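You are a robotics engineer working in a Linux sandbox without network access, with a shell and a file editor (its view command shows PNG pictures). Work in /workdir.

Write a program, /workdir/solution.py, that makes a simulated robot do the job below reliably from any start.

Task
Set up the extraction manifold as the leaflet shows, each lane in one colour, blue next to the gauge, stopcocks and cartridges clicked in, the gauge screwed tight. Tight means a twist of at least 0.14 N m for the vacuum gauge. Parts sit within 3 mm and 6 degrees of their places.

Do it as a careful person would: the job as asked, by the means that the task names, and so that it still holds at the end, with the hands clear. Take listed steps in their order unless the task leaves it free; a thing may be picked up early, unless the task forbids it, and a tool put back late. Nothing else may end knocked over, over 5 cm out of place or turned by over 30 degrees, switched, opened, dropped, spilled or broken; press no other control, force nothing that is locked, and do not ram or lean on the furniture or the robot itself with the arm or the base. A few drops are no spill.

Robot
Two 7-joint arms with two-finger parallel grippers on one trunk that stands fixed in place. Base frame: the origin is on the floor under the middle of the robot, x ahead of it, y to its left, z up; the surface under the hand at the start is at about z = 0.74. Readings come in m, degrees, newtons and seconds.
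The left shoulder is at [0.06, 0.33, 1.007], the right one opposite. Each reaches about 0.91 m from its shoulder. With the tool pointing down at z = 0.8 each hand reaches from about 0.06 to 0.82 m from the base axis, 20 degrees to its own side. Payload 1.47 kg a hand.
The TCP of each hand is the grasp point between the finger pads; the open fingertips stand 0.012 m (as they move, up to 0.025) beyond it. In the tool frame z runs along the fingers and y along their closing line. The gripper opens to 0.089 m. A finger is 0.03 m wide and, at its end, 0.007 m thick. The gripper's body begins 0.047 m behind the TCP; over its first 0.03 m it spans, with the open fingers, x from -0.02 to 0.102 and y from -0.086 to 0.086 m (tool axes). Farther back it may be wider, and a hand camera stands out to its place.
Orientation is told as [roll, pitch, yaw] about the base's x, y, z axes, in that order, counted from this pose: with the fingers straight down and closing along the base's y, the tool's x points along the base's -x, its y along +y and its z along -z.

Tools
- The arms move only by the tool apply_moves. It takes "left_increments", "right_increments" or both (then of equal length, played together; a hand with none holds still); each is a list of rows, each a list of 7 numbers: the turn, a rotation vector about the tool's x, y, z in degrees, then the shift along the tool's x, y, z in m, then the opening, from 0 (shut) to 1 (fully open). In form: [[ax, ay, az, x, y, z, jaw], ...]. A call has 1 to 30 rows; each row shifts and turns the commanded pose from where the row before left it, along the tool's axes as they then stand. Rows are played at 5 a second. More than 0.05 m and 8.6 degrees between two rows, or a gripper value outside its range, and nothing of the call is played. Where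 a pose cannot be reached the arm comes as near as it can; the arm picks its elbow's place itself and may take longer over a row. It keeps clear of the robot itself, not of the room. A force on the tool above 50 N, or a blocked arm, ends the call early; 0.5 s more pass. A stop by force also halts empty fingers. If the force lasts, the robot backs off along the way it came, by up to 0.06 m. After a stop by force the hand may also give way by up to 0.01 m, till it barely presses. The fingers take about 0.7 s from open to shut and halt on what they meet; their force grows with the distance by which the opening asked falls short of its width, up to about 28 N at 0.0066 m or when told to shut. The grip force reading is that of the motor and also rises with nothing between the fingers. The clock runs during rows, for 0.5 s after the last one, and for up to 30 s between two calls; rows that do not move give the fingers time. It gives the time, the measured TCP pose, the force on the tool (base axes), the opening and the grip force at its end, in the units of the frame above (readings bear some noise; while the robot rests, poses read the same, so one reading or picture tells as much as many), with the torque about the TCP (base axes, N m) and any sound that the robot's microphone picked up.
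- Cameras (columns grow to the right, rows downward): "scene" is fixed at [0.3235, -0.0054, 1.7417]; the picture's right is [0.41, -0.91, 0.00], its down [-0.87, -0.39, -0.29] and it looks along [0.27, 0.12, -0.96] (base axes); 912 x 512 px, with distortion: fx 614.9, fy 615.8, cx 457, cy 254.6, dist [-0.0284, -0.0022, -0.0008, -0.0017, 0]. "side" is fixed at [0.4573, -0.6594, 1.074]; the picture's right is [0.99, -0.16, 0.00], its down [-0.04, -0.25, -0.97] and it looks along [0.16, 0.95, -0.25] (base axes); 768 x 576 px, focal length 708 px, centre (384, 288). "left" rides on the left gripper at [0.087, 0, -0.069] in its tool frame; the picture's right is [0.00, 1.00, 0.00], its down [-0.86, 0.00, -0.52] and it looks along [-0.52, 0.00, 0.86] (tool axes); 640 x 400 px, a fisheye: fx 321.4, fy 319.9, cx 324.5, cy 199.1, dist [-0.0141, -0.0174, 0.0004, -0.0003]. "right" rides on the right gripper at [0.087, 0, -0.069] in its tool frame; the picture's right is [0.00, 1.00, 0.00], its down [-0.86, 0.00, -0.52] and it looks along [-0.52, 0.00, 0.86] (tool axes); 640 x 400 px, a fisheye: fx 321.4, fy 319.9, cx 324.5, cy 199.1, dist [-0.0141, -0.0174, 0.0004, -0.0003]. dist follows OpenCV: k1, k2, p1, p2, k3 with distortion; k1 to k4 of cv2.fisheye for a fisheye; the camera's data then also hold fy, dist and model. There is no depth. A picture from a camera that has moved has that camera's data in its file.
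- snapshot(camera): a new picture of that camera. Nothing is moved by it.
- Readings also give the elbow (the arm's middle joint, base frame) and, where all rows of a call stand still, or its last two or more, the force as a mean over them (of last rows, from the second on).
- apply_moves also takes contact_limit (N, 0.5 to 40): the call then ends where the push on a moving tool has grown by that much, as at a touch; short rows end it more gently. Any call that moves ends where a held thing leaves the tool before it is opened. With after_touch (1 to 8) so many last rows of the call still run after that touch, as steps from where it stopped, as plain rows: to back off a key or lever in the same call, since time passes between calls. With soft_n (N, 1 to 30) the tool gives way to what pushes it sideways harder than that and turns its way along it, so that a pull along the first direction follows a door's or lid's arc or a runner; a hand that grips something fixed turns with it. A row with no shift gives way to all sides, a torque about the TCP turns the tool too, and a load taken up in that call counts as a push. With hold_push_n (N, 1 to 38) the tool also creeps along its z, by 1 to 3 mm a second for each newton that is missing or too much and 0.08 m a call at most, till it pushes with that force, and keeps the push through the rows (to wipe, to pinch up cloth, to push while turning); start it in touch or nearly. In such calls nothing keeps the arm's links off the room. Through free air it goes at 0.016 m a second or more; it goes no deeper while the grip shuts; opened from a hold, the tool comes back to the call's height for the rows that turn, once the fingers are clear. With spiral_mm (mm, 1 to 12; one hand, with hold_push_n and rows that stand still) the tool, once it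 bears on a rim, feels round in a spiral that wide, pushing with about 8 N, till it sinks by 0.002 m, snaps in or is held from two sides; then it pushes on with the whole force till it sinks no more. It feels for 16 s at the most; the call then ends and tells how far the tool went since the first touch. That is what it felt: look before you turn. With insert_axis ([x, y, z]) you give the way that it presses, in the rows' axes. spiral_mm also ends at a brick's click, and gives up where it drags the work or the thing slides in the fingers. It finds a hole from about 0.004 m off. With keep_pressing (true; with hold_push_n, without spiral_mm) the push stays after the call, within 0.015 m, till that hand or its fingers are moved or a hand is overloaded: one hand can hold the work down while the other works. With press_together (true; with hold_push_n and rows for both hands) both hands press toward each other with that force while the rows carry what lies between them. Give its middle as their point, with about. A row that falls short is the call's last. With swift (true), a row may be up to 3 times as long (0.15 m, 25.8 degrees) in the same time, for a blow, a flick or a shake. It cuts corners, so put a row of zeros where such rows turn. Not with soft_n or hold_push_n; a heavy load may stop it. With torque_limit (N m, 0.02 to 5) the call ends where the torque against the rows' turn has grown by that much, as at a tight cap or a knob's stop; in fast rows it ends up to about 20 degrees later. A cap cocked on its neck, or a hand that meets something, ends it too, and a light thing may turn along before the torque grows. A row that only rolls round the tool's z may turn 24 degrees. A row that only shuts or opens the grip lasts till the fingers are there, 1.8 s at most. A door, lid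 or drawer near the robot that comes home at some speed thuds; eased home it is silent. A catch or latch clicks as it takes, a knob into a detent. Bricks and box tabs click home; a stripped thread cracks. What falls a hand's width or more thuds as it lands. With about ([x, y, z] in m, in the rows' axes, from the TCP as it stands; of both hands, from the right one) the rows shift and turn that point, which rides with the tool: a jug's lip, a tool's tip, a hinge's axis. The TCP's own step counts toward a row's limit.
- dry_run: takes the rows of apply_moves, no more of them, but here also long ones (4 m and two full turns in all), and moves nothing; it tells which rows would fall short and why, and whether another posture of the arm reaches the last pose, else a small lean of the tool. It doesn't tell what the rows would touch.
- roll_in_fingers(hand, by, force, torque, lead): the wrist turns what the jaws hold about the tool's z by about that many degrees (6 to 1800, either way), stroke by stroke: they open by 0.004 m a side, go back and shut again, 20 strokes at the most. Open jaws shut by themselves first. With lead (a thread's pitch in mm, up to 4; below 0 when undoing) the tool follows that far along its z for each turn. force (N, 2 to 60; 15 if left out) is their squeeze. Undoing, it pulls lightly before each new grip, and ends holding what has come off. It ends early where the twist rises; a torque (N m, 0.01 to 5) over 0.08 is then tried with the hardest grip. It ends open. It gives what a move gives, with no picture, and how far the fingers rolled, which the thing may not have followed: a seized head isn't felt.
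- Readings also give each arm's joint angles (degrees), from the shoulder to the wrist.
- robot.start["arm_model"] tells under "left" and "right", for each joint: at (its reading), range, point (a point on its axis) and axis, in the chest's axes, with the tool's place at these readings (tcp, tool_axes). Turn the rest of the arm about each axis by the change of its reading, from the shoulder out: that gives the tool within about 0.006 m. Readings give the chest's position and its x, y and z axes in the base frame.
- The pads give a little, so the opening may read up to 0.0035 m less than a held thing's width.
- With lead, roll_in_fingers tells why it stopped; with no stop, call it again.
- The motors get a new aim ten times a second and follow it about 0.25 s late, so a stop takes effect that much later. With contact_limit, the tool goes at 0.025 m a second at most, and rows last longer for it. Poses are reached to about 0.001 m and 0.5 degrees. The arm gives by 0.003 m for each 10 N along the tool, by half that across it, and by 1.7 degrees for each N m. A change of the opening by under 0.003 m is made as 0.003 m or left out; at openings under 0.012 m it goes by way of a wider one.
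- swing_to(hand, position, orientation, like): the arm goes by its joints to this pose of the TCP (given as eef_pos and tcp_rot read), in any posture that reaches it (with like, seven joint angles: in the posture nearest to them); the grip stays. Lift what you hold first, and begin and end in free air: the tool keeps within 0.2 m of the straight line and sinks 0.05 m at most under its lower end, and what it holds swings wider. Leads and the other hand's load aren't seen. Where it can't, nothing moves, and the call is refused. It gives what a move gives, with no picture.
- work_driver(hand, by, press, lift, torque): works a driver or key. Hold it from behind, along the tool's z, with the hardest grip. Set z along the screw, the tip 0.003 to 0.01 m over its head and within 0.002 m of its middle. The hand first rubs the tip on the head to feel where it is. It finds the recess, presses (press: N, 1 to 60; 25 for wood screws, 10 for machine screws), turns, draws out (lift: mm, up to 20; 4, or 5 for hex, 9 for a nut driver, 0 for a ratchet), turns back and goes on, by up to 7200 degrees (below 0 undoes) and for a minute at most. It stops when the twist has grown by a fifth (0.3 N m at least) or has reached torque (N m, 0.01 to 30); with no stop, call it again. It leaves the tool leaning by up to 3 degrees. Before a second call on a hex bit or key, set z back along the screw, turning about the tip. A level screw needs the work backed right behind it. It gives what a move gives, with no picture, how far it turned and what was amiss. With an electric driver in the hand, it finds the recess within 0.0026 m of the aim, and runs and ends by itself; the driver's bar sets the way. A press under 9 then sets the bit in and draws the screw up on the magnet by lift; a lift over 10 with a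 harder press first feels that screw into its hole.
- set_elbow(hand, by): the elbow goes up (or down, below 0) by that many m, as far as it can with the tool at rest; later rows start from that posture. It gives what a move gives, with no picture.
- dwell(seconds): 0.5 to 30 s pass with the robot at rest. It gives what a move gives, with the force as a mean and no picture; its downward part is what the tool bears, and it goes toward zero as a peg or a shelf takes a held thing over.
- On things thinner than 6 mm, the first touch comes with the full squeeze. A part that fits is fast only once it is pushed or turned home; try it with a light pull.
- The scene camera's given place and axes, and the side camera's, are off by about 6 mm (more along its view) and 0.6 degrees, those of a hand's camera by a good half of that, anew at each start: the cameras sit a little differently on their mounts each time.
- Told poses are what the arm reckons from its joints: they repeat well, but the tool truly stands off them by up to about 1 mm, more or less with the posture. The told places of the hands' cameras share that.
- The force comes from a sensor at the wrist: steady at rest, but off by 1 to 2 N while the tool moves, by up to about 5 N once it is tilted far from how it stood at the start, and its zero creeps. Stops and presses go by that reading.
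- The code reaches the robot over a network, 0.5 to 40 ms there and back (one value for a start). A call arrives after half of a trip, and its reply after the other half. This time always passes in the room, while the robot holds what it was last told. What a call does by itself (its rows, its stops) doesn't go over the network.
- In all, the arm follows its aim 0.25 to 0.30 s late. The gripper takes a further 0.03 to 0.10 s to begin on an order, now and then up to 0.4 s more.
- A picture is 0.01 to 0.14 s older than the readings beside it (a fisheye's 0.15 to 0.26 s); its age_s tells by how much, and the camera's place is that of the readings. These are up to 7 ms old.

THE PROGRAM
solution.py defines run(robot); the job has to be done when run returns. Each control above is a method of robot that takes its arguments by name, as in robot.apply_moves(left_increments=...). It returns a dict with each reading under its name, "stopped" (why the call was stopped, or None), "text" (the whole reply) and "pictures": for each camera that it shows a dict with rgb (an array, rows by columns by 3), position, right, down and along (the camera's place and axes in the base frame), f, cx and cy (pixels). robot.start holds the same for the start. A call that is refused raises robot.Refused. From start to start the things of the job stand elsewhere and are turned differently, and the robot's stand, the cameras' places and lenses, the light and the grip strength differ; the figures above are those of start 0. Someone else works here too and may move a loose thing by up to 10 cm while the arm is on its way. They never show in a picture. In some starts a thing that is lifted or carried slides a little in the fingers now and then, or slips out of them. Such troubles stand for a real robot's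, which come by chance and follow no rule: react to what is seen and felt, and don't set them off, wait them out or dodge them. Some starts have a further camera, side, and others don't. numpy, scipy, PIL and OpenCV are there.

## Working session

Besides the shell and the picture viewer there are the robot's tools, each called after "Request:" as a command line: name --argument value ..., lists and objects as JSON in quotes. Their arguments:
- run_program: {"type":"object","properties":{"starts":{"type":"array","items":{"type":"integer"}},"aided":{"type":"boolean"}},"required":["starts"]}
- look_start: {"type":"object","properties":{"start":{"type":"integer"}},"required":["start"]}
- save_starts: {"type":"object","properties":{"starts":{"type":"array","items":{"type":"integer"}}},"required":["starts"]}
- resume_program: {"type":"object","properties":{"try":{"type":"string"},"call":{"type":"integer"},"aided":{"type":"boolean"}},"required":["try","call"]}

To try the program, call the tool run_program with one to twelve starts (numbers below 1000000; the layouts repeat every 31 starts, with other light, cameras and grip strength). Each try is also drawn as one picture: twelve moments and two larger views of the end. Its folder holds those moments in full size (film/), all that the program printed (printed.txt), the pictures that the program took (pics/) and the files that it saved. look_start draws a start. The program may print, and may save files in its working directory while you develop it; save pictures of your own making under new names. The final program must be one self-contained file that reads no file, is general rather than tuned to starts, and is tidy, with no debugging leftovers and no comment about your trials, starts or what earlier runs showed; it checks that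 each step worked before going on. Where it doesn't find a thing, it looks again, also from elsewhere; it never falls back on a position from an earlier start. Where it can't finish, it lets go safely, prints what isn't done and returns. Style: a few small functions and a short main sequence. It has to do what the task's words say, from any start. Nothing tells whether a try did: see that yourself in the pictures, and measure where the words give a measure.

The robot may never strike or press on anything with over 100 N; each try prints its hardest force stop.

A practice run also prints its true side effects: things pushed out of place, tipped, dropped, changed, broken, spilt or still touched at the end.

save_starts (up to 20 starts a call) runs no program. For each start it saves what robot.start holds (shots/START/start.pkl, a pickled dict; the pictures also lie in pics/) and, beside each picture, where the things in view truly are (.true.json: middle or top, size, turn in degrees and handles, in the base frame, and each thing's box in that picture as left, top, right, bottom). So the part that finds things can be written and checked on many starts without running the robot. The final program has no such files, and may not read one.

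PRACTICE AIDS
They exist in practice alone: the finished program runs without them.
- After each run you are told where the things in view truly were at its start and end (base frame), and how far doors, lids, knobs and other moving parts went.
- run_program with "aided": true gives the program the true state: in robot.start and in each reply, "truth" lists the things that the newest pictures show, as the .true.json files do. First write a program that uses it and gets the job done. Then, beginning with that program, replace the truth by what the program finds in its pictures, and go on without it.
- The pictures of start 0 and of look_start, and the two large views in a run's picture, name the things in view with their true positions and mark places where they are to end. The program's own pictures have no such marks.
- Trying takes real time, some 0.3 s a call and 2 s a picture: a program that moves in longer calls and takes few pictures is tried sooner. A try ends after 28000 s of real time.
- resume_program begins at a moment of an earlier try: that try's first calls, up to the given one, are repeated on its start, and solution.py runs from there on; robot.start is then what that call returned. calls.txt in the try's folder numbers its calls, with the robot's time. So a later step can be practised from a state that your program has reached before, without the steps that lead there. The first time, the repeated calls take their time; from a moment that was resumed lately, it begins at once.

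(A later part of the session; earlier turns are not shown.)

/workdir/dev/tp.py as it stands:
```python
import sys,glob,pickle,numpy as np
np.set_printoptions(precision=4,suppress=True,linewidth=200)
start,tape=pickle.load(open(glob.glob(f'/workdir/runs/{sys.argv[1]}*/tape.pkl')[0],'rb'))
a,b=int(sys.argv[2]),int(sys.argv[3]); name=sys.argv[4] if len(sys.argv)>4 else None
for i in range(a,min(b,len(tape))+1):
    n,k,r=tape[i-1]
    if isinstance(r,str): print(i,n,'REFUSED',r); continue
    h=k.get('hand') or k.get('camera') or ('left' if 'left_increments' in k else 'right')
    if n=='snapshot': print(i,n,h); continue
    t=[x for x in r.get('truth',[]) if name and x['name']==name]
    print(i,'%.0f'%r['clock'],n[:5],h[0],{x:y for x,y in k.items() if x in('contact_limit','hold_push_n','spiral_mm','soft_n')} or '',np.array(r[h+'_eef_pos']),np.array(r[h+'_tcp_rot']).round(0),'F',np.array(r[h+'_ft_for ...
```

```bash
cd /workdir; cat src/a_models.py; python3 dev/tp.py 023_start72 446 462 "green cartridge"
```

```text
"""Sets up the extraction manifold: rack, tubes, lid, gauge, stopcocks and cartridges.

Poses are 4 x 4 matrices in the base frame. Each thing is described as a few convex solids. It is found by drawing
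those solids as a camera would see them and matching the drawing with the picture. The same solids make up a relief
of the bench, against which grasps and ways are checked.
"""
import copy
import functools
import itertools
from collections import namedtuple
from dataclasses import dataclass, replace

import cv2
import numpy as np
from numpy.linalg import inv, norm
from scipy.optimize import least_squares
from scipy.spatial.transform import Rotation

MM = 0.001
TABLE, TRAY_TOP = 0.74, 0.762
CORNER = np.array([0.15, -0.6])  # the near right corner of the part of the bench that is looked at
LANES = {'blue': 74, 'green': 35.5, 'yellow': -35.5, 'red': -74}  # mm along the tank, toward the gauge
HUES = {'blue': (225, 0.53), 'green': (126, 0.35), 'yellow': (41, 0.63), 'red': (0, 0.57)}  # hue, saturation
HANDLES = -90  # where the stopcocks' handles are to point, in the tank's frame
TONES = {'light': 1, 'pale': 0.3, 'none': 0, 'dark': -1}
SHADES = {'body': -0.06, 'flank': 0.02, 'lit': 0.15}  # of a stopcock and its white handle

# In mm. Of all kinds: the height of the top, the width in the grip, the height of the seat over the bench, and how
# far above its seat the thing meets the rim. Of the small parts also: the middle of the colour, where the part is
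# held when it lies, and its height in the tray.
Kind = namedtuple('Kind', 'top width seat entry band waist stowed', defaults=(0, 0, 0))
KINDS = {
    'rack': Kind(76, 18, 10, 85),
    'tube': Kind(68, 16, 14, 36, 59, 56, 6),
    'lid': Kind(56, 22, 80, 15),
    'gauge': Kind(36, 42, 102, 7),
    'stopcock': Kind(24, 13, 118.5, 7, 10, 17.5, 22),
    'cartridge': Kind(64, 15, 142.5, 8, 41, 32, 12),
}
PARTS = ('tube', 'stopcock', 'cartridge')


class Trouble(Exception):
    """Something did not go as planned."""


# ---------------------------------------------------------------- geometry

def pose(position=(0, 0, 0), axes=np.eye(3)):
    T = np.zeros((*np.broadcast_shapes(np.shape(position)[:-1], np.shape(axes)[:-2]), 4, 4))
    T[..., :3, :3], T[..., :3, 3], T[..., 3, 3] = axes, position, 1
    return T


def shift(x=0, y=0, z=0):
    """A shift in mm."""
    return pose(np.stack(np.broadcast_arrays(x, y, z), -1) * MM)


def rotation(axis, degrees):
    i, j = {'x': (1, 2), 'y': (2, 0), 'z': (0, 1)}[axis]
    R = np.tile(np.eye(3), (*np.shape(degrees), 1, 1))
    R[..., i, i] = R[..., j, j] = np.cos(np.radians(degrees))
    R[..., j, i] = np.sin(np.radians(degrees))
    R[..., i, j] = -R[..., j, i]
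    return R


def turn(axis, degrees):
    return pose(axes=rotation(axis, degrees))


def flat(x, y, z, yaw):
    return pose([x, y, z], rotation('z', yaw))


def carry(T, points):
    return np.asarray(points) @ T[:3, :3].T + T[:3, 3]


def bearing(v):
    return np.degrees(np.arctan2(v[..., 1], v[..., 0]))


def wrap(degrees):
    return (degrees + 180) % 360 - 180


def apart(p, q):
    """The distance between two points, seen from above."""
    return norm(np.asarray(p)[..., :2] - np.asarray(q)[..., :2], axis=-1)


# ---------------------------------------------------------------- shapes (mm)

def rod(paint, z0, z1, radius, x=0, y=0):
    a = np.linspace(0, 2 * np.pi, 24, endpoint=False)
    return paint, MM * np.array([[x + radius * np.cos(t), y + radius * np.sin(t), z] for z in (z0, z1) for t in a])


def box(paint, xs, ys, zs):
    return paint, MM * np.array(list(itertools.product(xs, ys, zs)))


def moved(T, solids):
    return [(paint, carry(T, points)) for paint, points in solids]


def ring(colour):
    return [rod(colour, 38.6, 38.8, 13.4, LANES[colour]), rod('none', 38.8, 39, 9.6, LANES[colour])]


def port(colour):
    return [rod(colour, 30.5, 38, 7.5, LANES[colour])]


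HANDLE = [box('light', (6.4, 10), (-3, 3), (6, 12)), box('light', (10, 13.2), (-1.6, 1.6), (2.5, 15.5))]
BRASS = [box('yellow', (99, 147), (-8, 8), (48, 68)), box('yellow', (121.3, 127.7), (9, 33), (54, 59)),
         rod('yellow', 68, 101, 7, 137), rod('yellow', 101, 111, 3.5, 137)]
FEET = [rod('dark', 1, 1.5, 6.5, x, y) for x in (-87, 87) for y in (-30.5, 30.5)]
WALLS = [box(None, (-99, 99), (s * 35, s * 42), (0, 95)) for s in (-1, 1)]
WALLS += [box(None, (s * 92, s * 99), (-42, 42), (0, 95)) for s in (-1, 1)]


@functools.cache
def shape(kind, colour=None):
    """The solids of a thing, with z up as it is fitted and x toward the gauge. Those without paint aren't drawn."""
    if kind == 'stopcock':
        return [rod(colour, -7, 0, 2), rod(colour, 0, 16, 6.5), rod(colour, 16, 24, 5.2)]
    if kind == 'cartridge':
        return [rod('light', -6, 0, 2), rod('light', 0, 22.5, 7.5), rod(colour, 22.5, 59.5, 7.5),
                rod('light', 59.5, 62.5, 7.5), rod('light', 62.5, 64, 9.5), rod('none', 64, 64.1, 6.3)]
    if kind == 'tube':
        return [rod('pale', 2, 52, 8), rod(colour, 52, 66, 8), rod('light', 66, 68, 8), rod('pale', 68, 68.1, 6.7)]
    if kind == 'gauge':
        return [rod(None, 0, 12, 8), rod('dark', 12, 35.8, 21), rod('light', 35.8, 36, 19.5)]
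    if kind == 'rack':
        return [box(None, (-91.5, 91.5), (-33.5, 33.5), (0, 4)), box('light', (-91.5, 91.5), (-23, 23), (36.5, 38.5)),
                *sum(map(ring, LANES), []), rod(None, 40, 76, 9)]
    if kind == 'lid':
        return [box(None, (-102, 102), (-44, 44), (0, 30)), *sum(map(port, LANES), []), rod('dark', 36, 56, 11)]
    if kind == 'tank':
        return BRASS + FEET + WALLS
    return [box('slate', (-116.5, 116.5), (-56.5, 56.5), (0, 22))]


@dataclass(eq=False)
class Thing:
    kind: str
    colour: str = None
    pose: np.ndarray = None
    score: float = 0  # how well it matched the picture
    twist: float = None  # where a stopcock's handle points, about its own z

    def __str__(self):
        return f'the {self.colour} {self.kind}' if self.colour else f'the {self.kind}'

    @property
    def solids(self):
        return shape(self.kind, self.colour) + ([] if self.twist is None else moved(turn('z', self.twist), HANDLE))

    @property
    def lying(self):
        return abs(self.pose[2, 2]) < 0.5

    @property
    def middle(self):
        return self.at(KINDS[self.kind].band if self.kind in PARTS else 30)

    def at(self, height):
        return carry(self.pose, [0, 0, height * MM])
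446 817 apply r {'contact_limit': 4} [ 0.6503 -0.1964  0.8252] [ -0.  -0. -15.] F [-0.5 -0.2 -0.4] w 0.0312 0.0   ([0.65, -0.197, 0.781], 91.0, 0)
447 819 apply r  [ 0.6502 -0.1964  0.8252] [ -0.  -0. -15.] F [-0.4 -0.1 -0.3] w 0.018 27.7   ([0.65, -0.197, 0.781], 91.0, 0)
448 820 apply r  [ 0.6501 -0.1966  0.8994] [ -0.  -0. -15.] F [ 0.  -0.2 -0.4] w 0.018 27.7   ([0.65, -0.197, 0.856], 91.0, 0)
449 823 swing r  [0.4608 0.0325 0.949 ] [-0.  0.  0.] F [-0.1 -0.2 -0.4] w 0.018 27.5   ([0.461, 0.032, 0.905], 107.0, 0)
450 824 apply r  [0.4593 0.0332 0.9487] [-0.  0.  0.] F [-0.2 -0.4 -0.6] w 0.018 27.9   ([0.46, 0.033, 0.905], 107.0, 0)
451 snapshot right
452 826 swing r  [ 0.4095 -0.015   0.9916] [ -0.  -0. -60.] F [-0.2 -0.3 -0.8] w 0.018 28.1   ([0.41, -0.015, 0.948], 46.0, 0)
453 827 apply r  [ 0.4094 -0.0148  0.9917] [ -0.  -0. -60.] F [-0.1 -0.4 -0.6] w 0.018 28.1   ([0.41, -0.015, 0.948], 47.0, 0)
454 829 apply r {'contact_limit': 4} [ 0.4091 -0.0147  0.9709] [ -0.  -0. -60.] F [-0.5 -0.3 -0.5] w 0.018 28.0   ([0.409, -0.015, 0.927], 47.0, 0)
455 831 apply r {'contact_limit': 4} [ 0.4094 -0.0147  0.9609] [ -0.  -0. -60.] F [-0.3 -0.3 -0.3] w 0.0176 28.2 stopped in row   ([0.409, -0.015, 0.917], 49.0, 2)
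456 833 apply r {'contact_limit': 9} [ 0.4097 -0.0149  0.9607] [  0.  -0. -60.] F [-0.5 -0.3  0. ] w 0.0176 27.6 stopped in row   ([0.409, -0.016, 0.917], 50.0, 3)
457 850 apply r {'hold_push_n': 8, 'spiral_mm': 2.5} [ 0.4064 -0.0145  0.9568] [  0.  -0. -60.] F [ 0.1 -1.   7.3] w 0.0172 27.5   ([0.407, -0.016, 0.917], 52.0, 1)
458 853 apply r {'contact_limit': 24} [ 0.4083 -0.012   0.9562] [  1.   0. -60.] F [-1.7 -1.4 24.1] w 0.0172 28.0   ([0.408, -0.014, 0.917], 52.0, 4)
459 857 apply r {'contact_limit': 32} [ 0.4073 -0.0113  0.9412] [  1.   0. -60.] F [-3.8 -0.5 25.5] w 0.0176 27.3   ([0.408, -0.013, 0.917], 52.0, 4)
460 859 apply r  [ 0.4077 -0.0112  0.9408] [  1.   0. -60.] F [-0.3 -0.3 -0.5] w 0.026 0.0   ([0.385, 0.025, 0.858], 23.0, 89)
461 860 apply r  [ 0.4059 -0.0145  0.9756] [  0.  -0. -60.] F [-0.5 -0.1 -0.3] w 0.026 0.0   ([0.385, 0.025, 0.858], 23.0, 89)
462 862 apply l  [0.3299 0.6587 1.0196] [   0.    0. -180.] F [0.8 0.2 0.3] w 0.0304 0.1   ([0.385, 0.025, 0.858], 23.0, 89)
```

```bash
cd /workdir; cat src/f_bench.py
```

```text
# ---------------------------------------------------------------- what is known of the bench

def seat(kind, colour=None):
    """Where a thing belongs, in the tank's frame."""
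    return shift(137 if kind == 'gauge' else LANES.get(colour, 0), 0, KINDS[kind].seat)


def lanes_of(kind):
    return [(ring if kind == 'rack' else port)(colour) for colour in LANES]


class Bench:
    def __init__(self, robot):
        self.robot, self.left, self.right = robot, Arm(robot, 'left'), Arm(robot, 'right')
        self.tank = self.tray = self.scene = None
        self.loose, self.fitted = [], []  # the poses of fitted things are in the tank's frame
        self.backdrop = np.full(Relief.SIZE[::-1], TABLE - 0.004, np.float32)
        self.scene_error, self.tray_drawn = np.zeros(3), np.zeros(3)
        self.fumbled = None  # the name of the thing that the last grip did not get

    def has(self, kind, colour=None):
        return any((thing.kind, thing.colour) == (kind, colour) for thing in self.fitted)

    def known(self, kind, colour=None):
        return max((t for t in self.loose if (t.kind, t.colour) == (kind, colour)), key=lambda t: t.score, default=None)

    def manifold(self):
        return [self.tank] + [replace(t, pose=self.tank.pose @ t.pose) for t in self.fitted] if self.tank else []

    def relief(self, without=()):
        things = [t for t in (self.tray, *self.loose) if t and t not in without]
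        return Relief(self.backdrop, things + ([] if self.tank in without else self.manifold()))

    def stack(self, colour):
        """The solids that show in one lane of the manifold, in the tank's frame."""
        base, kinds = ('lid', PARTS[1:]) if self.has('lid') else ('rack', PARTS[:1])
        solids = moved(seat(base), (port if base == 'lid' else ring)(colour))
        return solids + [s for t in self.fitted if t.colour == colour and t.kind in kinds for s in moved(t.pose, t.solids)]

    def marks(self, kind):
        """The marks by which the seat for a kind of thing is measured."""
        if not self.has('rack'):
            return [[foot] for foot in FEET] + [BRASS]
        if kind in PARTS:
            return [self.stack(colour) for colour in LANES if not self.has(kind, colour)]
        return [self.stack(colour) for colour in LANES] + [BRASS] * 2

    def hands(self, first):
        """The arms whose cameras have been measured, the given one first."""
        return sorted((arm for arm in (self.left, self.right) if arm.mount is not CAMERA), key=lambda arm: arm is not first)

    def park(self, arm):
        goal = aimed([0.33, 0.66 * arm.side, 1.0], 0)
        if apart(arm.tool[:3, 3], goal[:3, 3]) > 0.02:
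            travel(arm, goal, self.relief())

    def use(self, arm):
        self.park(self.right if arm is self.left else self.left)
        return arm

    def survey(self):
        """Parks the arms and finds everything anew, roughly, in the scene picture."""
        self.park(self.left)
        self.park(self.right)
        picture = self.robot.snapshot(camera='scene')['pictures']['scene']
        axes = np.array([picture['right'], picture['down'], picture['along']]).T
        view = self.scene = View(picture, pose(picture['position'] - self.scene_error, axes))
        tank, tray = self.spot(view, 'tank'), find_tray(view, 2 * MM)
        if min(tank.score, tray.score) < 0.3:
            raise Trouble('the tank or the tray is not to be seen')
        self.tank, self.tray, self.loose = Thing('tank', None, tank.pose), Thing('tray', None, tray.pose), []
        for kind in ('rack', 'lid', 'gauge'):
            if not self.has(kind) and kind not in [arm.load.kind for arm in (self.left, self.right) if arm.load]:
                found = self.spot(view, kind)
                self.loose += [Thing(kind, None, found.pose, found.score)] * int(found.score > 0.4)
        self.backdrop = find_backdrop(view, [self.tray, *self.loose, *self.manifold()])
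        self.observe(view, self.tray.middle, 0.36, 1.2 * MM)
        log('survey', *[f'{t}@{t.middle.round(3)}' for t in self.loose], f'tank {tank.score:.2f} tray {tray.score:.2f}', check=self.tank)  #dev

    def spot(self, view, kind, step=1.5 * MM):
        """Finds one of the large things in the scene picture."""
        if kind == 'gauge':
            found = match(view, shape(kind), pose([*self.tray.pose[:2, 3], TRAY_TOP]), 0.13, step)
            return match(view, shape(kind), found.pose, 3 * MM, step)
        if kind != 'tank':
            return find_by_lanes(view, shape(kind), step)
        if not self.has('rack'):
            return find_by_brass(view, BRASS + FEET, step)
        solids = [solid for colour in LANES for solid in self.stack(colour)]
        solids += moved(seat('gauge'), shape('gauge')) if self.has('gauge') else BRASS
        return best([find_by_lanes(view, solids, step), swivel(view, solids, self.tank.pose, 3, step)]
                    + [find_by_brass(view, solids, step) for _ in range(not self.has('lid'))])

    def observe(self, view, centre, radius, step=0.7 * MM):
        """Updates the tray and the small parts near a place from a picture. Returns the parts seen."""
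        tray = swivel(view, self.tray.solids, self.tray.pose, 2, 1.5 * MM)
        if tray.score > 0.35:
            self.tray.pose = tray.pose
        for thing in self.manifold() + [t for t in self.loose if t.kind not in PARTS]:
            for colour in LANES:
                view.erase(colour, [solid for solid in moved(thing.pose, thing.solids) if solid[0] == colour])
        supports = [self.tray] + [t for t in self.manifold() if t.kind == 'lid']
        backdrop = Relief(self.backdrop, [])
        seen = find_parts(view, lambda p: apart(p, centre) < radius and backdrop.above(p) > -0.03, supports, step)
        for part in seen:
            part.score *= 1 if step < MM else 0.5
        self.loose = [old for old in self.loose if not any(same_patch(view, old, new) for new in seen)] + seen
        return seen

    def look_at(self, arm, point, ahead=0, height=90, headings=np.arange(0, 360, 15), costs=0, then=None):
        """Takes a picture with the point so many mm ahead of the tool toward the camera, and below it."""
        relief = self.relief()
        heading, tilt = grid(headings, [-20, -10, 0, 10, 20, 30, 40])
        tools = relief.lifted(aimed(point, heading, tilt) @ shift(-ahead, 0, -height), arm.points)
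        cost = posture(arm.side, tools)[1] + detour(arm, tools, then) + np.abs(tilt) / 7 + np.resize(costs, len(tools))
        cost += 20 * norm(tools[:, :3, 3] - point, axis=-1) + 4 * relief.hides(point + [0, 0, 0.01], tools)
        travel(arm, tools[np.argmin(cost)], relief)
        return arm.look()

    def calibrate(self, arm, T):
        """Measures how the hand's camera sits, from three sides of the rack. Returns the rack's pose."""
        centre = carry(T, [0, 0, 0.04])
        outward = bearing(centre - shoulder(arm.side))
        views = [self.look_at(arm, centre, 0, 115, outward + angle + np.array([-15, 0, 15])) for angle in (-100, 0, 100)]
        mount = np.eye(4)
        for reach in (0.025, 0.005):
            seen = [s for view in views for s in sightings(View(view.picture, view.camera @ mount), lanes_of('rack'), T, reach)]
            T, change, agreeing = adjust(seen, T, 0.2 * MM, 1)
            mount = mount @ change
            log('calibrate', arm.name, agreeing, len(seen), mount[:3, 3] / MM, Rotation.from_matrix(mount[:3, :3]).as_rotvec(degrees=True), check=('rack', T))  #dev
        if agreeing < max(8, len(seen) - 1):
            raise Trouble(f'the {arm.name} camera does not see the rack clearly')
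        arm.mount = arm.mount @ mount
        return T

    def measure(self, arm, kind=None, then=None):
        """Measures where the manifold stands, by the marks for a kind of thing. Returns the picture."""
        marks = self.marks(kind)
        for _ in range(3):
            T = self.tank.pose
            middle = np.mean([points.mean(0) for mark in marks for _, points in mark], 0)
            point = carry(T, [middle[0] / 2, 0, 0.12 if self.has('lid') else 0.06])
            angles = np.array([-120, -105, -90, -75, -60, 60, 75, 90, 105, 120])
            view = self.look_at(arm, point, 50, 70, bearing(T[:3, 0]) + angles, np.abs(np.abs(angles) - 90) / 10, then)
            seen = sightings(view, marks, T, 0.02)
            T, _, agreeing = adjust(seen, T)
            log('measure', kind, agreeing, len(seen), len(marks), (inv(self.tank.pose) @ T)[:3, 3] / MM, check=('tank', T))  #dev
            if agreeing > len(marks) / 2:
                self.tank.pose = flat(*T[:2, 3], TABLE, bearing(T[:3, 0]))
                return view
            self.survey()
        raise Trouble('the manifold is not to be seen clearly')

    def inspect(self, arm, thing, facing=(-90, 90)):
        """Looks at a thing's seat from a side, and notes whether it is there. Returns the picture and its pose, if so."""
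        place = replace(thing, pose=seat(thing.kind, thing.colour), twist=None)
        self.fitted = [t for t in self.fitted if (t.kind, t.colour) != (thing.kind, thing.colour)]
        bare = self.stack(thing.colour) if thing.colour else []
        self.fitted.append(place)
        angle, side = grid(np.arange(-30, 31, 15), facing)
        top = carry(self.tank.pose, place.at(KINDS[thing.kind].top - 12))
        view = self.look_at(arm, top, 0, 65, bearing(self.tank.pose[:3, 0]) + side + angle, np.abs(angle) / 15)
        paint = shaded if thing.kind == 'stopcock' else list
        there, empty = (match(view, paint(solids), self.tank.pose, 0.012, 0.6 * MM) if solids else Match(0, None, 0)
                        for solids in (bare + moved(place.pose, place.solids), bare))
        log('inspect', thing, there.score, there.weight, empty.score, empty.weight, (there.pose - self.tank.pose)[:3, 3] / MM, check=replace(place, pose=there.pose @ place.pose))  #dev
        if there.score > 0.4 and there.weight > empty.weight:
            self.tank.pose = there.pose
            return view
        self.fitted.pop()

    def sweep(self, arm):
        """Looks over the tray from both its ends, and at each part seen only roughly."""
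        for end in (-1, 1):
            point = carry(self.tray.pose, [0.05 * end, 0, 0.04])
            self.observe(self.look_at(arm, point, -10, 150), point, 0.17)
        for part in [t for t in self.loose if t.kind in PARTS and t.score < 0.45]:
            if part in self.loose and self.known(part.kind, part.colour).score < 0.45:
                self.loose.remove(part)
                self.observe(self.look_at(arm, part.middle), part.middle, 0.06)

    def find(self, arm, kind, colour):
        """Where a loose thing is. If that isn't known, it is looked for from several places."""
        if not self.known(kind, colour):
            self.survey()
        if not self.known(kind, colour) and kind in PARTS:
            self.sweep(arm)
            corners = [carry(self.tray.pose, [x, y, 0.04]) for x in (-0.06, 0.06) for y in (-0.06, 0.06)]
            for point in self.scene.spots(colour, TRAY_TOP, 8) + corners:
                in_reach = Relief(self.backdrop, []).above(point) > 0 and apart(point, shoulder(arm.side)) < 0.9
                if in_reach and not self.known(kind, colour):
                    self.observe(self.look_at(arm, point), point, 0.1)
        if not self.known(kind, colour):
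            raise Trouble(f'{Thing(kind, colour)} is not to be found')
        return self.known(kind, colour)

    def confirm(self, view, thing):
        """The thing as a close picture shows it, or None if it isn't there."""
        self.loose.remove(thing)
        if thing.kind in PARTS:
            seen = [t for t in self.observe(view, view.onto(thing.middle, TRAY_TOP + 0.01), 0.07)
                    if (t.kind, t.colour) == (thing.kind, thing.colour)]
            return max(seen, key=lambda t: t.score, default=None)
        if thing.kind == 'gauge':
            score, T, _ = match(view, thing.solids, match(view, thing.solids, thing.pose, 0.03, MM).pose, 2 * MM, 0.4 * MM)
        else:
            marks = lanes_of(thing.kind)
            T, _, agreeing = adjust(sightings(view, marks, thing.pose, 0.025), thing.pose)
            score, T = (agreeing > 2) * 1.0, flat(*T[:2, 3], TABLE, bearing(T[:3, 0]))
        if score > 0.5:
            self.loose.append(replace(thing, pose=T, score=score))
            return self.loose[-1]


def same_patch(view, old, new):
    """Whether two sightings of one colour lie at the same spot of a picture."""
    return old.colour == new.colour and apart(view.onto(old.middle, new.middle[2]), new.middle) < 0.014
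```

```bash
cd /workdir; cat dev/w12.py; python3 dev/w12.py cartridge 021 022 023 2>&1 | tail -60
```

```text
from replay import *
import re
for d in sorted(sum((glob.glob(f'/workdir/runs/{p}*') for p in sys.argv[2:]),[])):
    s,tape=pickle.load(open(d+'/tape.pkl','rb')); cur=None; L=open(d+'/log.txt').read().split('\n'); out=[]
    for j,l in enumerate(L):
        if '=====' in l: nm=l.split('the ')[-1]
        if '  lower ' in l and '  lower ' not in L[j-1] and 'text' not in L[j-1] and sys.argv[1] in nm:
            n=int(re.search(r'#(\d+)',l)[1]); r=tape[n-2][2]; tr={x['name']:x for x in r['truth']}
            hand='left' if 'left_increments' in tape[n-2][1] else 'right'; a=Arm(Tape.__new__(Tape).__class__ and type('R',(),{'start':r}),hand)
            if nm not in tr or 'manifold lid' not in tr: continue
            p,lid=tr[nm],tr['manifold lid']; B=flat(*lid['centre'][:2],TABLE,lid['yaw']); c=np.array(p['centre'])
            if 'stopcock' in nm: c=c-rotation('z',p['yaw']-90)[:,0]*0.00335
            miss=carry(inv(B),c)[:2]/MM-[LANES[nm.split()[0]],0]
            k=1+('  lower ' in L[j+1])+('text' in L[j+2])
            print(d[-2:],nm[0],'z%.1f'%a.tool[2,2],'x',(B[:3,:3].T@a.tool[:3,0])[:2].round(1),'w',r[hand+'_grip_width'],'miss',miss.round(1),'tilt',p['tilt'],'JAM'*(k>2),re.search(r'\[err.*?\]',l)[0])
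    del tape
35 b z-1.0 x [-0.3 -1. ] w 0.0179 miss [-1. -2.] tilt 0  [err [ 0.3 -0.8 -5.5]
35 g z-0.0 x [0. 0.] w 0.014 miss [-0.5 -1. ] tilt 1  [err [ 0.5  0.  -5.5]
35 y z-0.0 x [0. 0.] w 0.0136 miss [-0.5  0. ] tilt 1  [err [-0.8  0.6 -4.5]
35 r z-1.0 x [0.9 0.5] w 0.0179 miss [1. 1.] tilt 0  [err [-0.7  1.3 -5.5]
44 b z-0.4 x [0.2 0.3] w 0.0141 miss [ 0.  -0.3] tilt 1  [err [ 0.5 -1.2 -5.5]
44 g z-1.0 x [0.9 0.5] w 0.0184 miss [0.5 1.4] tilt 0  [err [ 0.2 -0.2 -5.5]
44 y z-0.0 x [-0. -0.] w 0.0148 miss [ 0.5 -0.4] tilt 0  [err [-0.3  0.1 -5.5]
44 r z-0.0 x [-0.  0.] w 0.0148 miss [1.  1.3] tilt 0  [err [ 0.   0.1 -5.5]
47 b z-1.0 x [-0.3 -1. ] w 0.0184 miss [-0.   0.1] tilt 0  [err [-0.3 -1.2 -5.5]
47 g z-1.0 x [-0.9 -0.5] w 0.0189 miss [-1.3 -0.9] tilt 0  [err [-1.3 -0.8 -5.5]
47 y z0.1 x [0.  0.1] w 0.0139 miss [-0.5 -2.9] tilt 0 JAM [err [ 1.5 -1.4 -5.5]
47 r z-1.0 x [-0.9 -0.5] w 0.0184 miss [-0.6 -1.4] tilt 1  [err [-0.6 -0.9 -5.5]
52 b z-1.0 x [-0.3 -1. ] w 0.0184 miss [-1.5 -1.4] tilt 1  [err [ 0.4 -1.5 -5.5]
52 g z-0.0 x [0. 0.] w 0.0148 miss [-0.4  0.7] tilt 0  [err [-1.  -0.  -6.5]
52 y z-1.0 x [-0.  1.] w 0.0188 miss [1.1 2.4] tilt 0  [err [-1.4  1.1 -5.5]
52 r z-1.0 x [0.9 0.5] w 0.0184 miss [1.5 1.4] tilt 0  [err [-0.6  0.1 -5.5]
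34 b z-0.0 x [0. 0.] w 0.014 miss [-0.9  1.7] tilt 0  [err [-0.8  0.8  0.8]
34 g z-1.0 x [0.9 0.5] w 0.0177 miss [1.2 0.4] tilt 0  [err [ 0.5  0.4 -0.6]
34 y z-1.0 x [0. 1.] w 0.0187 miss [0.4 1.2] tilt 1  [err [ 0.6 -0.1 -0.3]
34 r z-1.0 x [0.9 0.5] w 0.0177 miss [1.3 0.6] tilt 1  [err [ 0.7  0.4 -0.6]
38 b z-0.0 x [ 0. -0.] w 0.0148 miss [-0.   0.4] tilt 0  [err [ 0.3 -0.4  0.7]
38 g z-1.0 x [ 0.9 -0.5] w 0.0187 miss [-0. -2.] tilt 0  [err [ 1.2  0.4 -0.6]
38 y z-0.0 x [ 0. -0.] w 0.0148 miss [ 0.6 -0.1] tilt 0  [err [0.1 0.6 0.2]
38 r z-1.0 x [ 0.9 -0.5] w 0.018 miss [ 1.  -0.6] tilt 1  [err [ 1.  -0.3 -0.5]
40 b z-0.0 x [-0. -0.] w 0.0137 miss [ 0.5 -1.2] tilt 0  [err [ 0.4 -0.6  0.8]
40 g z-0.0 x [-0. -0.] w 0.0148 miss [0.6 0.8] tilt 0  [err [-0.2 -1.3 -0.2]
40 y z-1.0 x [-0.  1.] w 0.018 miss [0.2 1.3] tilt 0  [err [ 1.5 -1.  -0.6]
40 r z-0.0 x [-0.  0.] w 0.0137 miss [ 0.8 -1.7] tilt 1  [err [ 2.2 -2.1  0.3]
41 b z0.1 x [0.1 0.1] w 0.0148 miss [0. 0.] tilt 0  [err [0.1 0.2 1.6]
41 g z-1.0 x [-0.9 -0.5] w 0.0176 miss [-0.5 -1. ] tilt 0  [err [-0.8  0.1 -0.5]
41 y z-0.0 x [-0. -0.] w 0.0136 miss [-0.5 -2. ] tilt 0  [err [0.4 0.2 1. ]
57 b z-0.4 x [0.3 0.2] w 0.0151 miss [-0.2  0.7] tilt 0  [err [-0.1  0.5  0.2]
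57 g z-0.0 x [-0. -0.] w 0.0148 miss [-0.4  1.7] tilt 0  [err [-0.5  0.4 -0.9]
57 y z0.1 x [0.  0.1] w 0.0148 miss [0.  1.4] tilt 0 JAM [err [-0.1  0.4 -1.8]
57 r z-0.0 x [0. 0.] w 0.0137 miss [-0.3  1.5] tilt 1  [err [-0.5  0.2  0. ]
58 b z-0.9 x [-0.2 -0.9] w 0.0173 miss [ 0.1 -0.4] tilt 1 JAM [err [ 0.1  1.7 -0.2]
58 b z-0.0 x [0. 0.] w 0.014 miss [-0.   1.6] tilt 1  [err [-0.2  0.2 -0.1]
58 g z-1.0 x [0.9 0.5] w 0.0184 miss [0.5 0.3] tilt 0  [err [ 0.4  0.2 -0.3]
58 y z-1.0 x [0. 1.] w 0.0184 miss [-0.6  1.7] tilt 1  [err [ 0.2 -0.1 -0.3]
58 r z-1.0 x [0.9 0.5] w 0.0173 miss [0.9 0.5] tilt 1  [err [-0.4  0.9 -1. ]
59 b z-0.0 x [ 0. -0.] w 0.0144 miss [-1.   0.3] tilt 1  [err [-0.3 -1.1 -0.6]
59 g z-0.0 x [ 0. -0.] w 0.0147 miss [-0.5 -1.4] tilt 0  [err [-0.1 -0.1  0.5]
59 y z-1.0 x [-0. -1.] w 0.0173 miss [-0.5 -1.6] tilt 1  [err [-0.2  0.2 -1.1]
59 r z-0.0 x [ 0. -0.] w 0.0147 miss [-1.   0.7] tilt 1  [err [ 0.8 -0.2  0. ]
72 b z0.1 x [0.1 0.1] w 0.0144 miss [0. 0.] tilt 0  [err [-0.4  0.7  0.4]
72 g z-1.0 x [-0.9 -0.5] w 0.018 miss [-1.5 -3. ] tilt 0 JAM [err [-0.   0.1 -0.3]
```

```bash
cd /workdir; cat src/b_vision.py src/c_find.py
```

```text
# ---------------------------------------------------------------- seeing

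Match = namedtuple('Match', 'score pose weight')  # how well a drawing fits (up to 1), where, and how much it explains


class View:
    """One picture and the pose of its camera (x to the right, y down, z along the view)."""

    def __init__(self, picture, camera):
        self.picture, self.camera, self.eye, self.layers, self.patches = picture, camera, camera[:3, 3], {}, {}
        rgb = picture['rgb'].astype(np.float32)
        bench = cv2.remap(rgb, self.grid((0.3, -0.45), (50, 90), TABLE, 0.01), None, cv2.INTER_NEAREST)
        lit = bench[bench.min(-1) > 45]
        tint = np.median(lit, 0) if len(lit) else 140
        self.rgb = cv2.GaussianBlur(rgb * 140 / tint, (0, 0), 0.6)  # the bench comes out a neutral grey

    def pixels(self, points):
        pic, k = self.picture, self.picture['dist']
        x, y, z = np.moveaxis((points - self.eye) @ self.camera[:3, :3], -1, 0)
        if pic['model'] == 'fisheye':
            r = np.hypot(x, y) + 1e-9
            t = np.arctan2(r, z)
            gain = t * np.polyval([*k[3::-1], 1], np.minimum(t, 1.3) ** 2) / r
            u, v = x * gain, y * gain
        else:
            x, y = x / z, y / z
            rr = x * x + y * y
            gain = np.polyval([k[4], k[1], k[0], 1], rr)
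            u = x * gain + 2 * k[2] * x * y + k[3] * (rr + 2 * x * x)
            v = y * gain + 2 * k[3] * x * y + k[2] * (rr + 2 * y * y)
        return np.stack([pic['f'] * u + pic['cx'], pic['fy'] * v + pic['cy']], -1)

    def shows(self, points):
        where = self.pixels(points)
        return np.all((where > 5) & (where < np.subtract(self.rgb.shape[1::-1], 5)))

    def onto(self, points, z):
        """Where the rays through these points meet the level z."""
        ray = np.asarray(points) - self.eye
        return self.eye + ray * (z - self.eye[2]) / np.minimum(ray[..., 2:], -0.01)

    def layer(self, name):
        """How much each pixel looks like a paint, from 0 to 1; 'tone' and 'shade' are its brightness."""
        if name not in self.layers:
            top = self.rgb.max(-1)
            if name == 'tone':
                layer = np.log(self.rgb.mean(-1) + 8) / 0.3
            elif name == 'shade':
                layer = np.log(self.rgb.min(-1) + 8) / 10
            elif name == 'slate':
                blue = cv2.GaussianBlur(self.rgb @ np.float32([-0.7, -0.3, 1]) / (top + 20), (0, 0), 1)
                layer = np.clip((blue - 0.025) / 0.035, 0, 1) * (top > 30)
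            elif name == 'paper':
                layer = cv2.GaussianBlur(self.rgb @ np.float32([1, -1, 0]) / (top + 20), (0, 0), 2) > 0.07
            else:
                hue, strength = HUES[name]
                off = np.abs(wrap(cv2.cvtColor(self.rgb, cv2.COLOR_RGB2HSV)[..., 0] - hue))
                saturation = (top - self.rgb.min(-1)) / (top + 20) / strength
                layer = np.clip((saturation - 0.3) / 0.35, 0, 1) * np.clip(((40 if name == 'green' else 22) - off) / 8, 0, 1)
            self.layers[name] = layer.astype(np.float32)
        return self.layers[name]

    def erase(self, name, solids):
        """Takes solids that are accounted for out of a layer."""
        for _, points in solids:
            outline = cv2.convexHull(np.int32(self.pixels(points)))
            cv2.fillConvexPoly(self.layer(name), outline, 0)
            cv2.polylines(self.layer(name), [outline], True, 0, 3)
        self.patches.pop(name, None)

    def grid(self, corner, size, z, step):
        """The pixels of a grid on the level z, whose columns run along x and rows along y."""
        x, y = np.meshgrid(corner[0] + step * np.arange(size[0]), corner[1] + step * np.arange(size[1]))
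        return self.pixels(np.stack([x, y, np.full_like(x, z)], -1)).astype(np.float32)

    def from_above(self, names, *grid):
        where = self.grid(*grid)
        return [cv2.remap(self.layer(name), where, None, cv2.INTER_LINEAR) for name in names]

    def bench(self):
        return self.grid(CORNER, (560, 840), TRAY_TOP, 1.5 * MM)

    def spots(self, colour, z, least=20, most=1700):
        """The middles of the patches of a colour (of so many mm²), taken to lie on the level z."""
        if colour not in self.patches:
            mask = cv2.remap(self.layer(colour), self.bench, None, cv2.INTER_LINEAR) > 0.3
            _, _, stats, middles = cv2.connectedComponentsWithStats(mask.astype(np.uint8))
            self.patches[colour] = sorted(zip(1.5 ** 2 * stats[1:, 4], map(tuple, CORNER + 1.5 * MM * middles[1:])))
        return [self.onto([*m, TRAY_TOP], z) for area, m in self.patches[colour][::-1] if least < area < most]


def edges(image):
    return np.tanh((cv2.GaussianBlur(image, (0, 0), 1) - cv2.GaussianBlur(image, (0, 0), 4)) / 0.15)


def summit(values):
    """Where a parabola through three values has its top, counted from the middle one."""
    a, b, c = values
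    return np.clip(0.5 * (a - c) / min(a - 2 * b + c, -1e-9), -1, 1)


def match(view, solids, T, reach, step, floor=0.0):
    """Slides a drawing of the solids, cut off at the floor, over the picture to where it fits best."""
    placed = [(paint, np.maximum(points, [-9, -9, floor])) for paint, points in moved(T, solids) if paint]
    placed.sort(key=lambda solid: -norm(solid[1].mean(0) - view.eye))
    z = np.mean([points[:, 2].mean() for _, points in placed])
    outlines = [(paint, view.onto(points, z)[:, :2]) for paint, points in placed]
    extent = np.vstack([outline for _, outline in outlines])
    corner = extent.min(0) - 8 * step
    size = np.minimum(np.ptp(extent, axis=0) / step + 17, 600).astype(int)
    names = sorted({'tone' if paint in TONES else 'shade' if paint in SHADES else paint for paint, _ in placed})
    pad = int(reach / step) + 1
    fit, full = 0, 1e-9
    for name, patch in zip(names, view.from_above(names, corner - pad * step, size + 2 * pad, z, step)):
        drawing = np.zeros(size[::-1], np.float32)
        for paint, outline in outlines:
            value = {'tone': TONES, 'shade': SHADES}.get(name, {name: 1}).get(paint, 0)
            cv2.fillConvexPoly(drawing, cv2.convexHull(np.int32((outline - corner) / step * 16)), value, cv2.LINE_8, 4)
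        drawing, weight = edges(drawing), 0.4 if name == 'tone' else 1
        fit = fit + weight * cv2.matchTemplate(edges(patch), drawing, cv2.TM_CCORR)
        full += weight * np.sum(drawing ** 2)
    row, col = np.add(np.unravel_index(fit[1:-1, 1:-1].argmax(), (2 * pad - 1,) * 2), 1)
    slide = np.array([col + summit(fit[row, col - 1:col + 2]), row + summit(fit[row - 1:row + 2, col])]) - pad
    weight = fit[row, col] / np.sqrt(full) * step / (view.eye[2] - z)
    return Match(fit[row, col] / full, pose([*slide * step, 0]) @ T, weight)


def best(matches):
    return max(matches, key=lambda m: m.score, default=Match(0, None, 0))


def swivel(view, solids, T, degrees, step, floor=0.0):
    """Improves a pose by turning it about the vertical, in steps that are halved from the given one."""
    found = match(view, solids, T, 5 * step, step, floor)
    for angle in degrees / np.array([1, 2, 4, 8]):
        middle = pose(carry(found.pose, np.vstack([points for _, points in solids]).mean(0)))
        tries = middle @ turn('z', [-angle, angle]) @ inv(middle) @ found.pose
        found = best([found] + [match(view, solids, T, 3 * step, step, floor) for T in tries])
    return found


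def sightings(view, marks, T, reach):
    """For each mark that is clearly seen: its middle on the thing, and its ray in the camera's frame."""
    seen = []
    for mark in marks:
        rough = match(view, mark, T, reach, 0.7 * MM)
        found = match(view, mark, rough.pose, 1.5 * MM, 0.4 * MM)
        middle = np.mean([points.mean(0) for _, points in mark], 0)
        if max(rough.score, found.score) > (0.3 if mark[0][0] == 'dark' else 0.4) and view.shows(carry(found.pose, middle)):
            ray = carry(inv(view.camera) @ found.pose, middle)
            seen.append((view, middle, ray / norm(ray)))
    return seen


def adjust(seen, T, height_doubt=0.5 * MM, mount_doubt=1e-4):
    """Fits a level thing's pose, and a correction of the camera's mount, to sightings of its marks.

    Returns both, and how many sightings agree with them."""
    def unpack(x):
        return (shift(*x[:3]) @ T @ turn('z', x[3]),
                pose(x[4:7] * MM, Rotation.from_rotvec(x[7:], degrees=True).as_matrix()))

    def misses(x):
        thing, mount = unpack(x)
        points = [carry(inv(view.camera @ mount) @ thing, middle) for view, middle, _ in seen]
        return np.reshape([p / norm(p) - ray for p, (_, _, ray) in zip(points, seen)], (-1, 3)) / 0.002

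    doubts = np.array([30, 30, height_doubt / MM, 10, *np.multiply([3, 3, 5, 0.4, 0.4, 0.4], mount_doubt)])
    x = least_squares(lambda x: np.r_[misses(x * doubts).ravel(), x], np.zeros(10), loss='soft_l1').x * doubts
    return *unpack(x), int(np.sum(norm(misses(x), axis=-1) < 6))


# ---------------------------------------------------------------- finding things

def find_by_lanes(view, solids, step):
    """A thing with the four coloured lanes, guessed from each pair of patches that lie the right distance apart."""
    spots = {colour: view.spots(colour, TABLE + max(p[:, 2].mean() for paint, p in solids if paint == colour)) for colour in LANES}
    guesses = []
    for a, b in itertools.combinations(LANES, 2):
        for p, q in itertools.product(spots[a], spots[b]):
            if abs(apart(p, q) / MM - LANES[a] + LANES[b]) < 6:
                guesses.append(flat(*p[:2], TABLE, bearing(p - q)) @ shift(-LANES[a]))
    found = best(match(view, solids, T, 4 * step, step) for T in guesses)
    return swivel(view, solids, found.pose, 3, step) if guesses else found


def find_by_brass(view, solids, step):
    """The tank, guessed from each brass-coloured patch."""
    guesses = [match(view, solids, flat(*p[:2], TABLE, yaw) @ shift(-127), 6 * step, step)
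               for p in view.spots('yellow', TABLE + 0.07, 250, 6000) for yaw in range(0, 360, 10)]
    return best(swivel(view, solids, m.pose, 4, step) for m in sorted(guesses, key=lambda m: -m.score)[:4])


def find_tray(view, step):
    mask = cv2.remap(view.layer('slate'), view.bench, None, cv2.INTER_LINEAR) > 0.5
    mask = cv2.morphologyEx(mask.astype(np.uint8), cv2.MORPH_OPEN, np.ones((5, 5)))
    solids, guesses = shape('tray'), []
    for outline in cv2.findContours(mask, cv2.RETR_EXTERNAL, cv2.CHAIN_APPROX_SIMPLE)[0]:
        middle, (a, b), yaw = cv2.minAreaRect(outline)
        if a * b > 4500:
            T = flat(*CORNER + np.multiply(middle, 1.5 * MM), TABLE, yaw + 90 * (b > a))
            guesses.append(swivel(view, solids, match(view, solids, T, 0.03, step).pose, 4, step))
    return best(guesses)


def find_backdrop(view, things):
    """A cautious relief of whatever large thing stands at the back of the bench, such as the leaflet."""
    for thing in things:
        view.erase('paper', moved(thing.pose, thing.solids))
    mask = view.from_above(['paper'], CORNER, Relief.SIZE, TABLE, Relief.CELL)[0] > 0.5
    mask = cv2.morphologyEx(mask.astype(np.uint8), cv2.MORPH_CLOSE, np.ones((7, 7)))
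    mask = cv2.morphologyEx(mask, cv2.MORPH_OPEN, np.ones((25, 25)))
    mask[:, :int(0.4 / Relief.CELL)] = 0
    mask = cv2.morphologyEx(mask, cv2.MORPH_CLOSE, np.ones((61, 61)))
    return TABLE - 0.004 + np.minimum(2.4 * Relief.CELL * np.cumsum(mask, 1, np.float32), 0.35)


def level_under(point, supports):
    """The height of the surface below a point: the bench, or the top of one of the supports."""
    for support in supports:
        slab = support.solids[0][1]
        if np.all(np.abs(carry(inv(support.pose), point)[:2]) < slab[:, :2].max(0)):
            return support.pose[2, 3] + slab[:, 2].max()
    return TABLE


def laid(kind, floor):
    """The pose of a part that lies along x."""
    return pose([0, 0, floor + KINDS[kind].width / 2 * MM]) @ turn('y', 88 if kind == 'cartridge' else 90)


def stances(kind, floor):
    """The ways in which a part may rest on a level, as poses over the origin, and how likely each is."""
    odds = (1 if floor == TABLE else 0.85) * (0.85 if kind == 'tube' else 1)
    ways = [(turn('z', yaw) @ laid(kind, floor), odds) for yaw in range(0, 360, 30)]
    if floor == TRAY_TOP:
        ways.append((pose([0, 0, TABLE + KINDS[kind].stowed * MM]), 1))
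    if kind == 'cartridge' and floor == TABLE:
        ways.append((pose([0, 0, floor + 6 * MM]), 0.9 * odds))  # on its nozzle
    return ways


def find_part(view, colour, spot, supports, step):
    """The part and the stance that explain a coloured patch best."""
    around = np.array([[0, 0, 0], [0.02, 0, 0], [-0.02, 0, 0], [0, 0.02, 0], [0, -0.02, 0]])
    floors = {round(level_under(view.onto(spot, z) + d, supports), 3) for z in (0.75, 0.8, 0.86) for d in around}
    guesses = []
    for kind, floor in itertools.product(PARTS, floors):
        for stance, odds in stances(kind, floor):
            part = Thing(kind, colour, stance)
            T = pose(view.onto(spot, part.middle[2]) - part.middle) @ stance
            if abs(level_under(T[:3, 3], supports) - floor) < 0.03:
                part.score, part.pose, weight = match(view, part.solids, T, 10 * MM, 1.5 * step, floor)
                if abs(level_under(part.middle, supports) - floor) < 0.002:
                    guesses.append((weight * odds, part, floor, odds))
    guesses.sort(key=lambda guess: -guess[0])
    finer = []
    for _, part, floor, odds in [g for kind in PARTS for g in [g for g in guesses if g[1].kind == kind][:4]]:
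        found = (swivel(view, part.solids, part.pose, 10, step, floor) if part.lying
                 else match(view, part.solids, part.pose, 3 * step, step, floor))
        finer.append((found.weight * odds, replace(part, pose=found.pose, score=found.score * odds)))
    return max(finer, key=lambda guess: guess[0], default=(0, Thing('tube')))[1]


def shaded(solids):
    return [('body', points) for _, points in solids]


def find_handle(view, stopcock, under=(), floor=0.0):
    """Where a stopcock's handle points. If it stands, brightness tells that best: colour fades next to the white."""
    def weight(twist):
        solids = moved(stopcock.pose, replace(stopcock, twist=twist).solids + list(under))
        if not stopcock.lying:
            (_, knob), (_, lever) = moved(stopcock.pose @ turn('z', twist), HANDLE)
            solids = shaded(s for s in solids if s[0] in LANES) + [('flank', knob), ('flank', lever), ('lit', lever[1::2])]
        return match(view, solids, np.eye(4), 1.2 * MM, 0.3 * MM, floor).weight

    if stopcock.lying:
        return max((80, 180, 280), key=weight)
    weights = [weight(twist) for twist in range(0, 360, 10)]
    k = np.argmax(weights)
    return 10 * (k + summit(np.roll(weights, 1 - k)[:3]))


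def find_parts(view, wanted, supports, step):
    """The small parts at the wanted places. Each one found is taken out of the picture, so that those it touches show."""
    parts = []
    for colour in LANES:
        tried = []
        while spots := [p for p in view.spots(colour, TRAY_TOP + 0.01)
                        if wanted(p) and all(apart(p, q) > 3 * MM for q in tried)]:
            tried.append(spots[0])
            part = find_part(view, colour, spots[0], supports, step)
            if part.score > 0.4:
                if part.kind == 'stopcock' and step < MM:
                    floor = level_under(part.middle, supports)
                    part.twist = find_handle(view, part, floor=floor)
                    score, part.pose, _ = match(view, part.solids, part.pose, 1.2 * MM, 0.3 * MM, floor)
                    part.score = max(part.score, score)
                parts.append(part)
                view.erase(colour, moved(part.pose, part.solids))
    return parts
```

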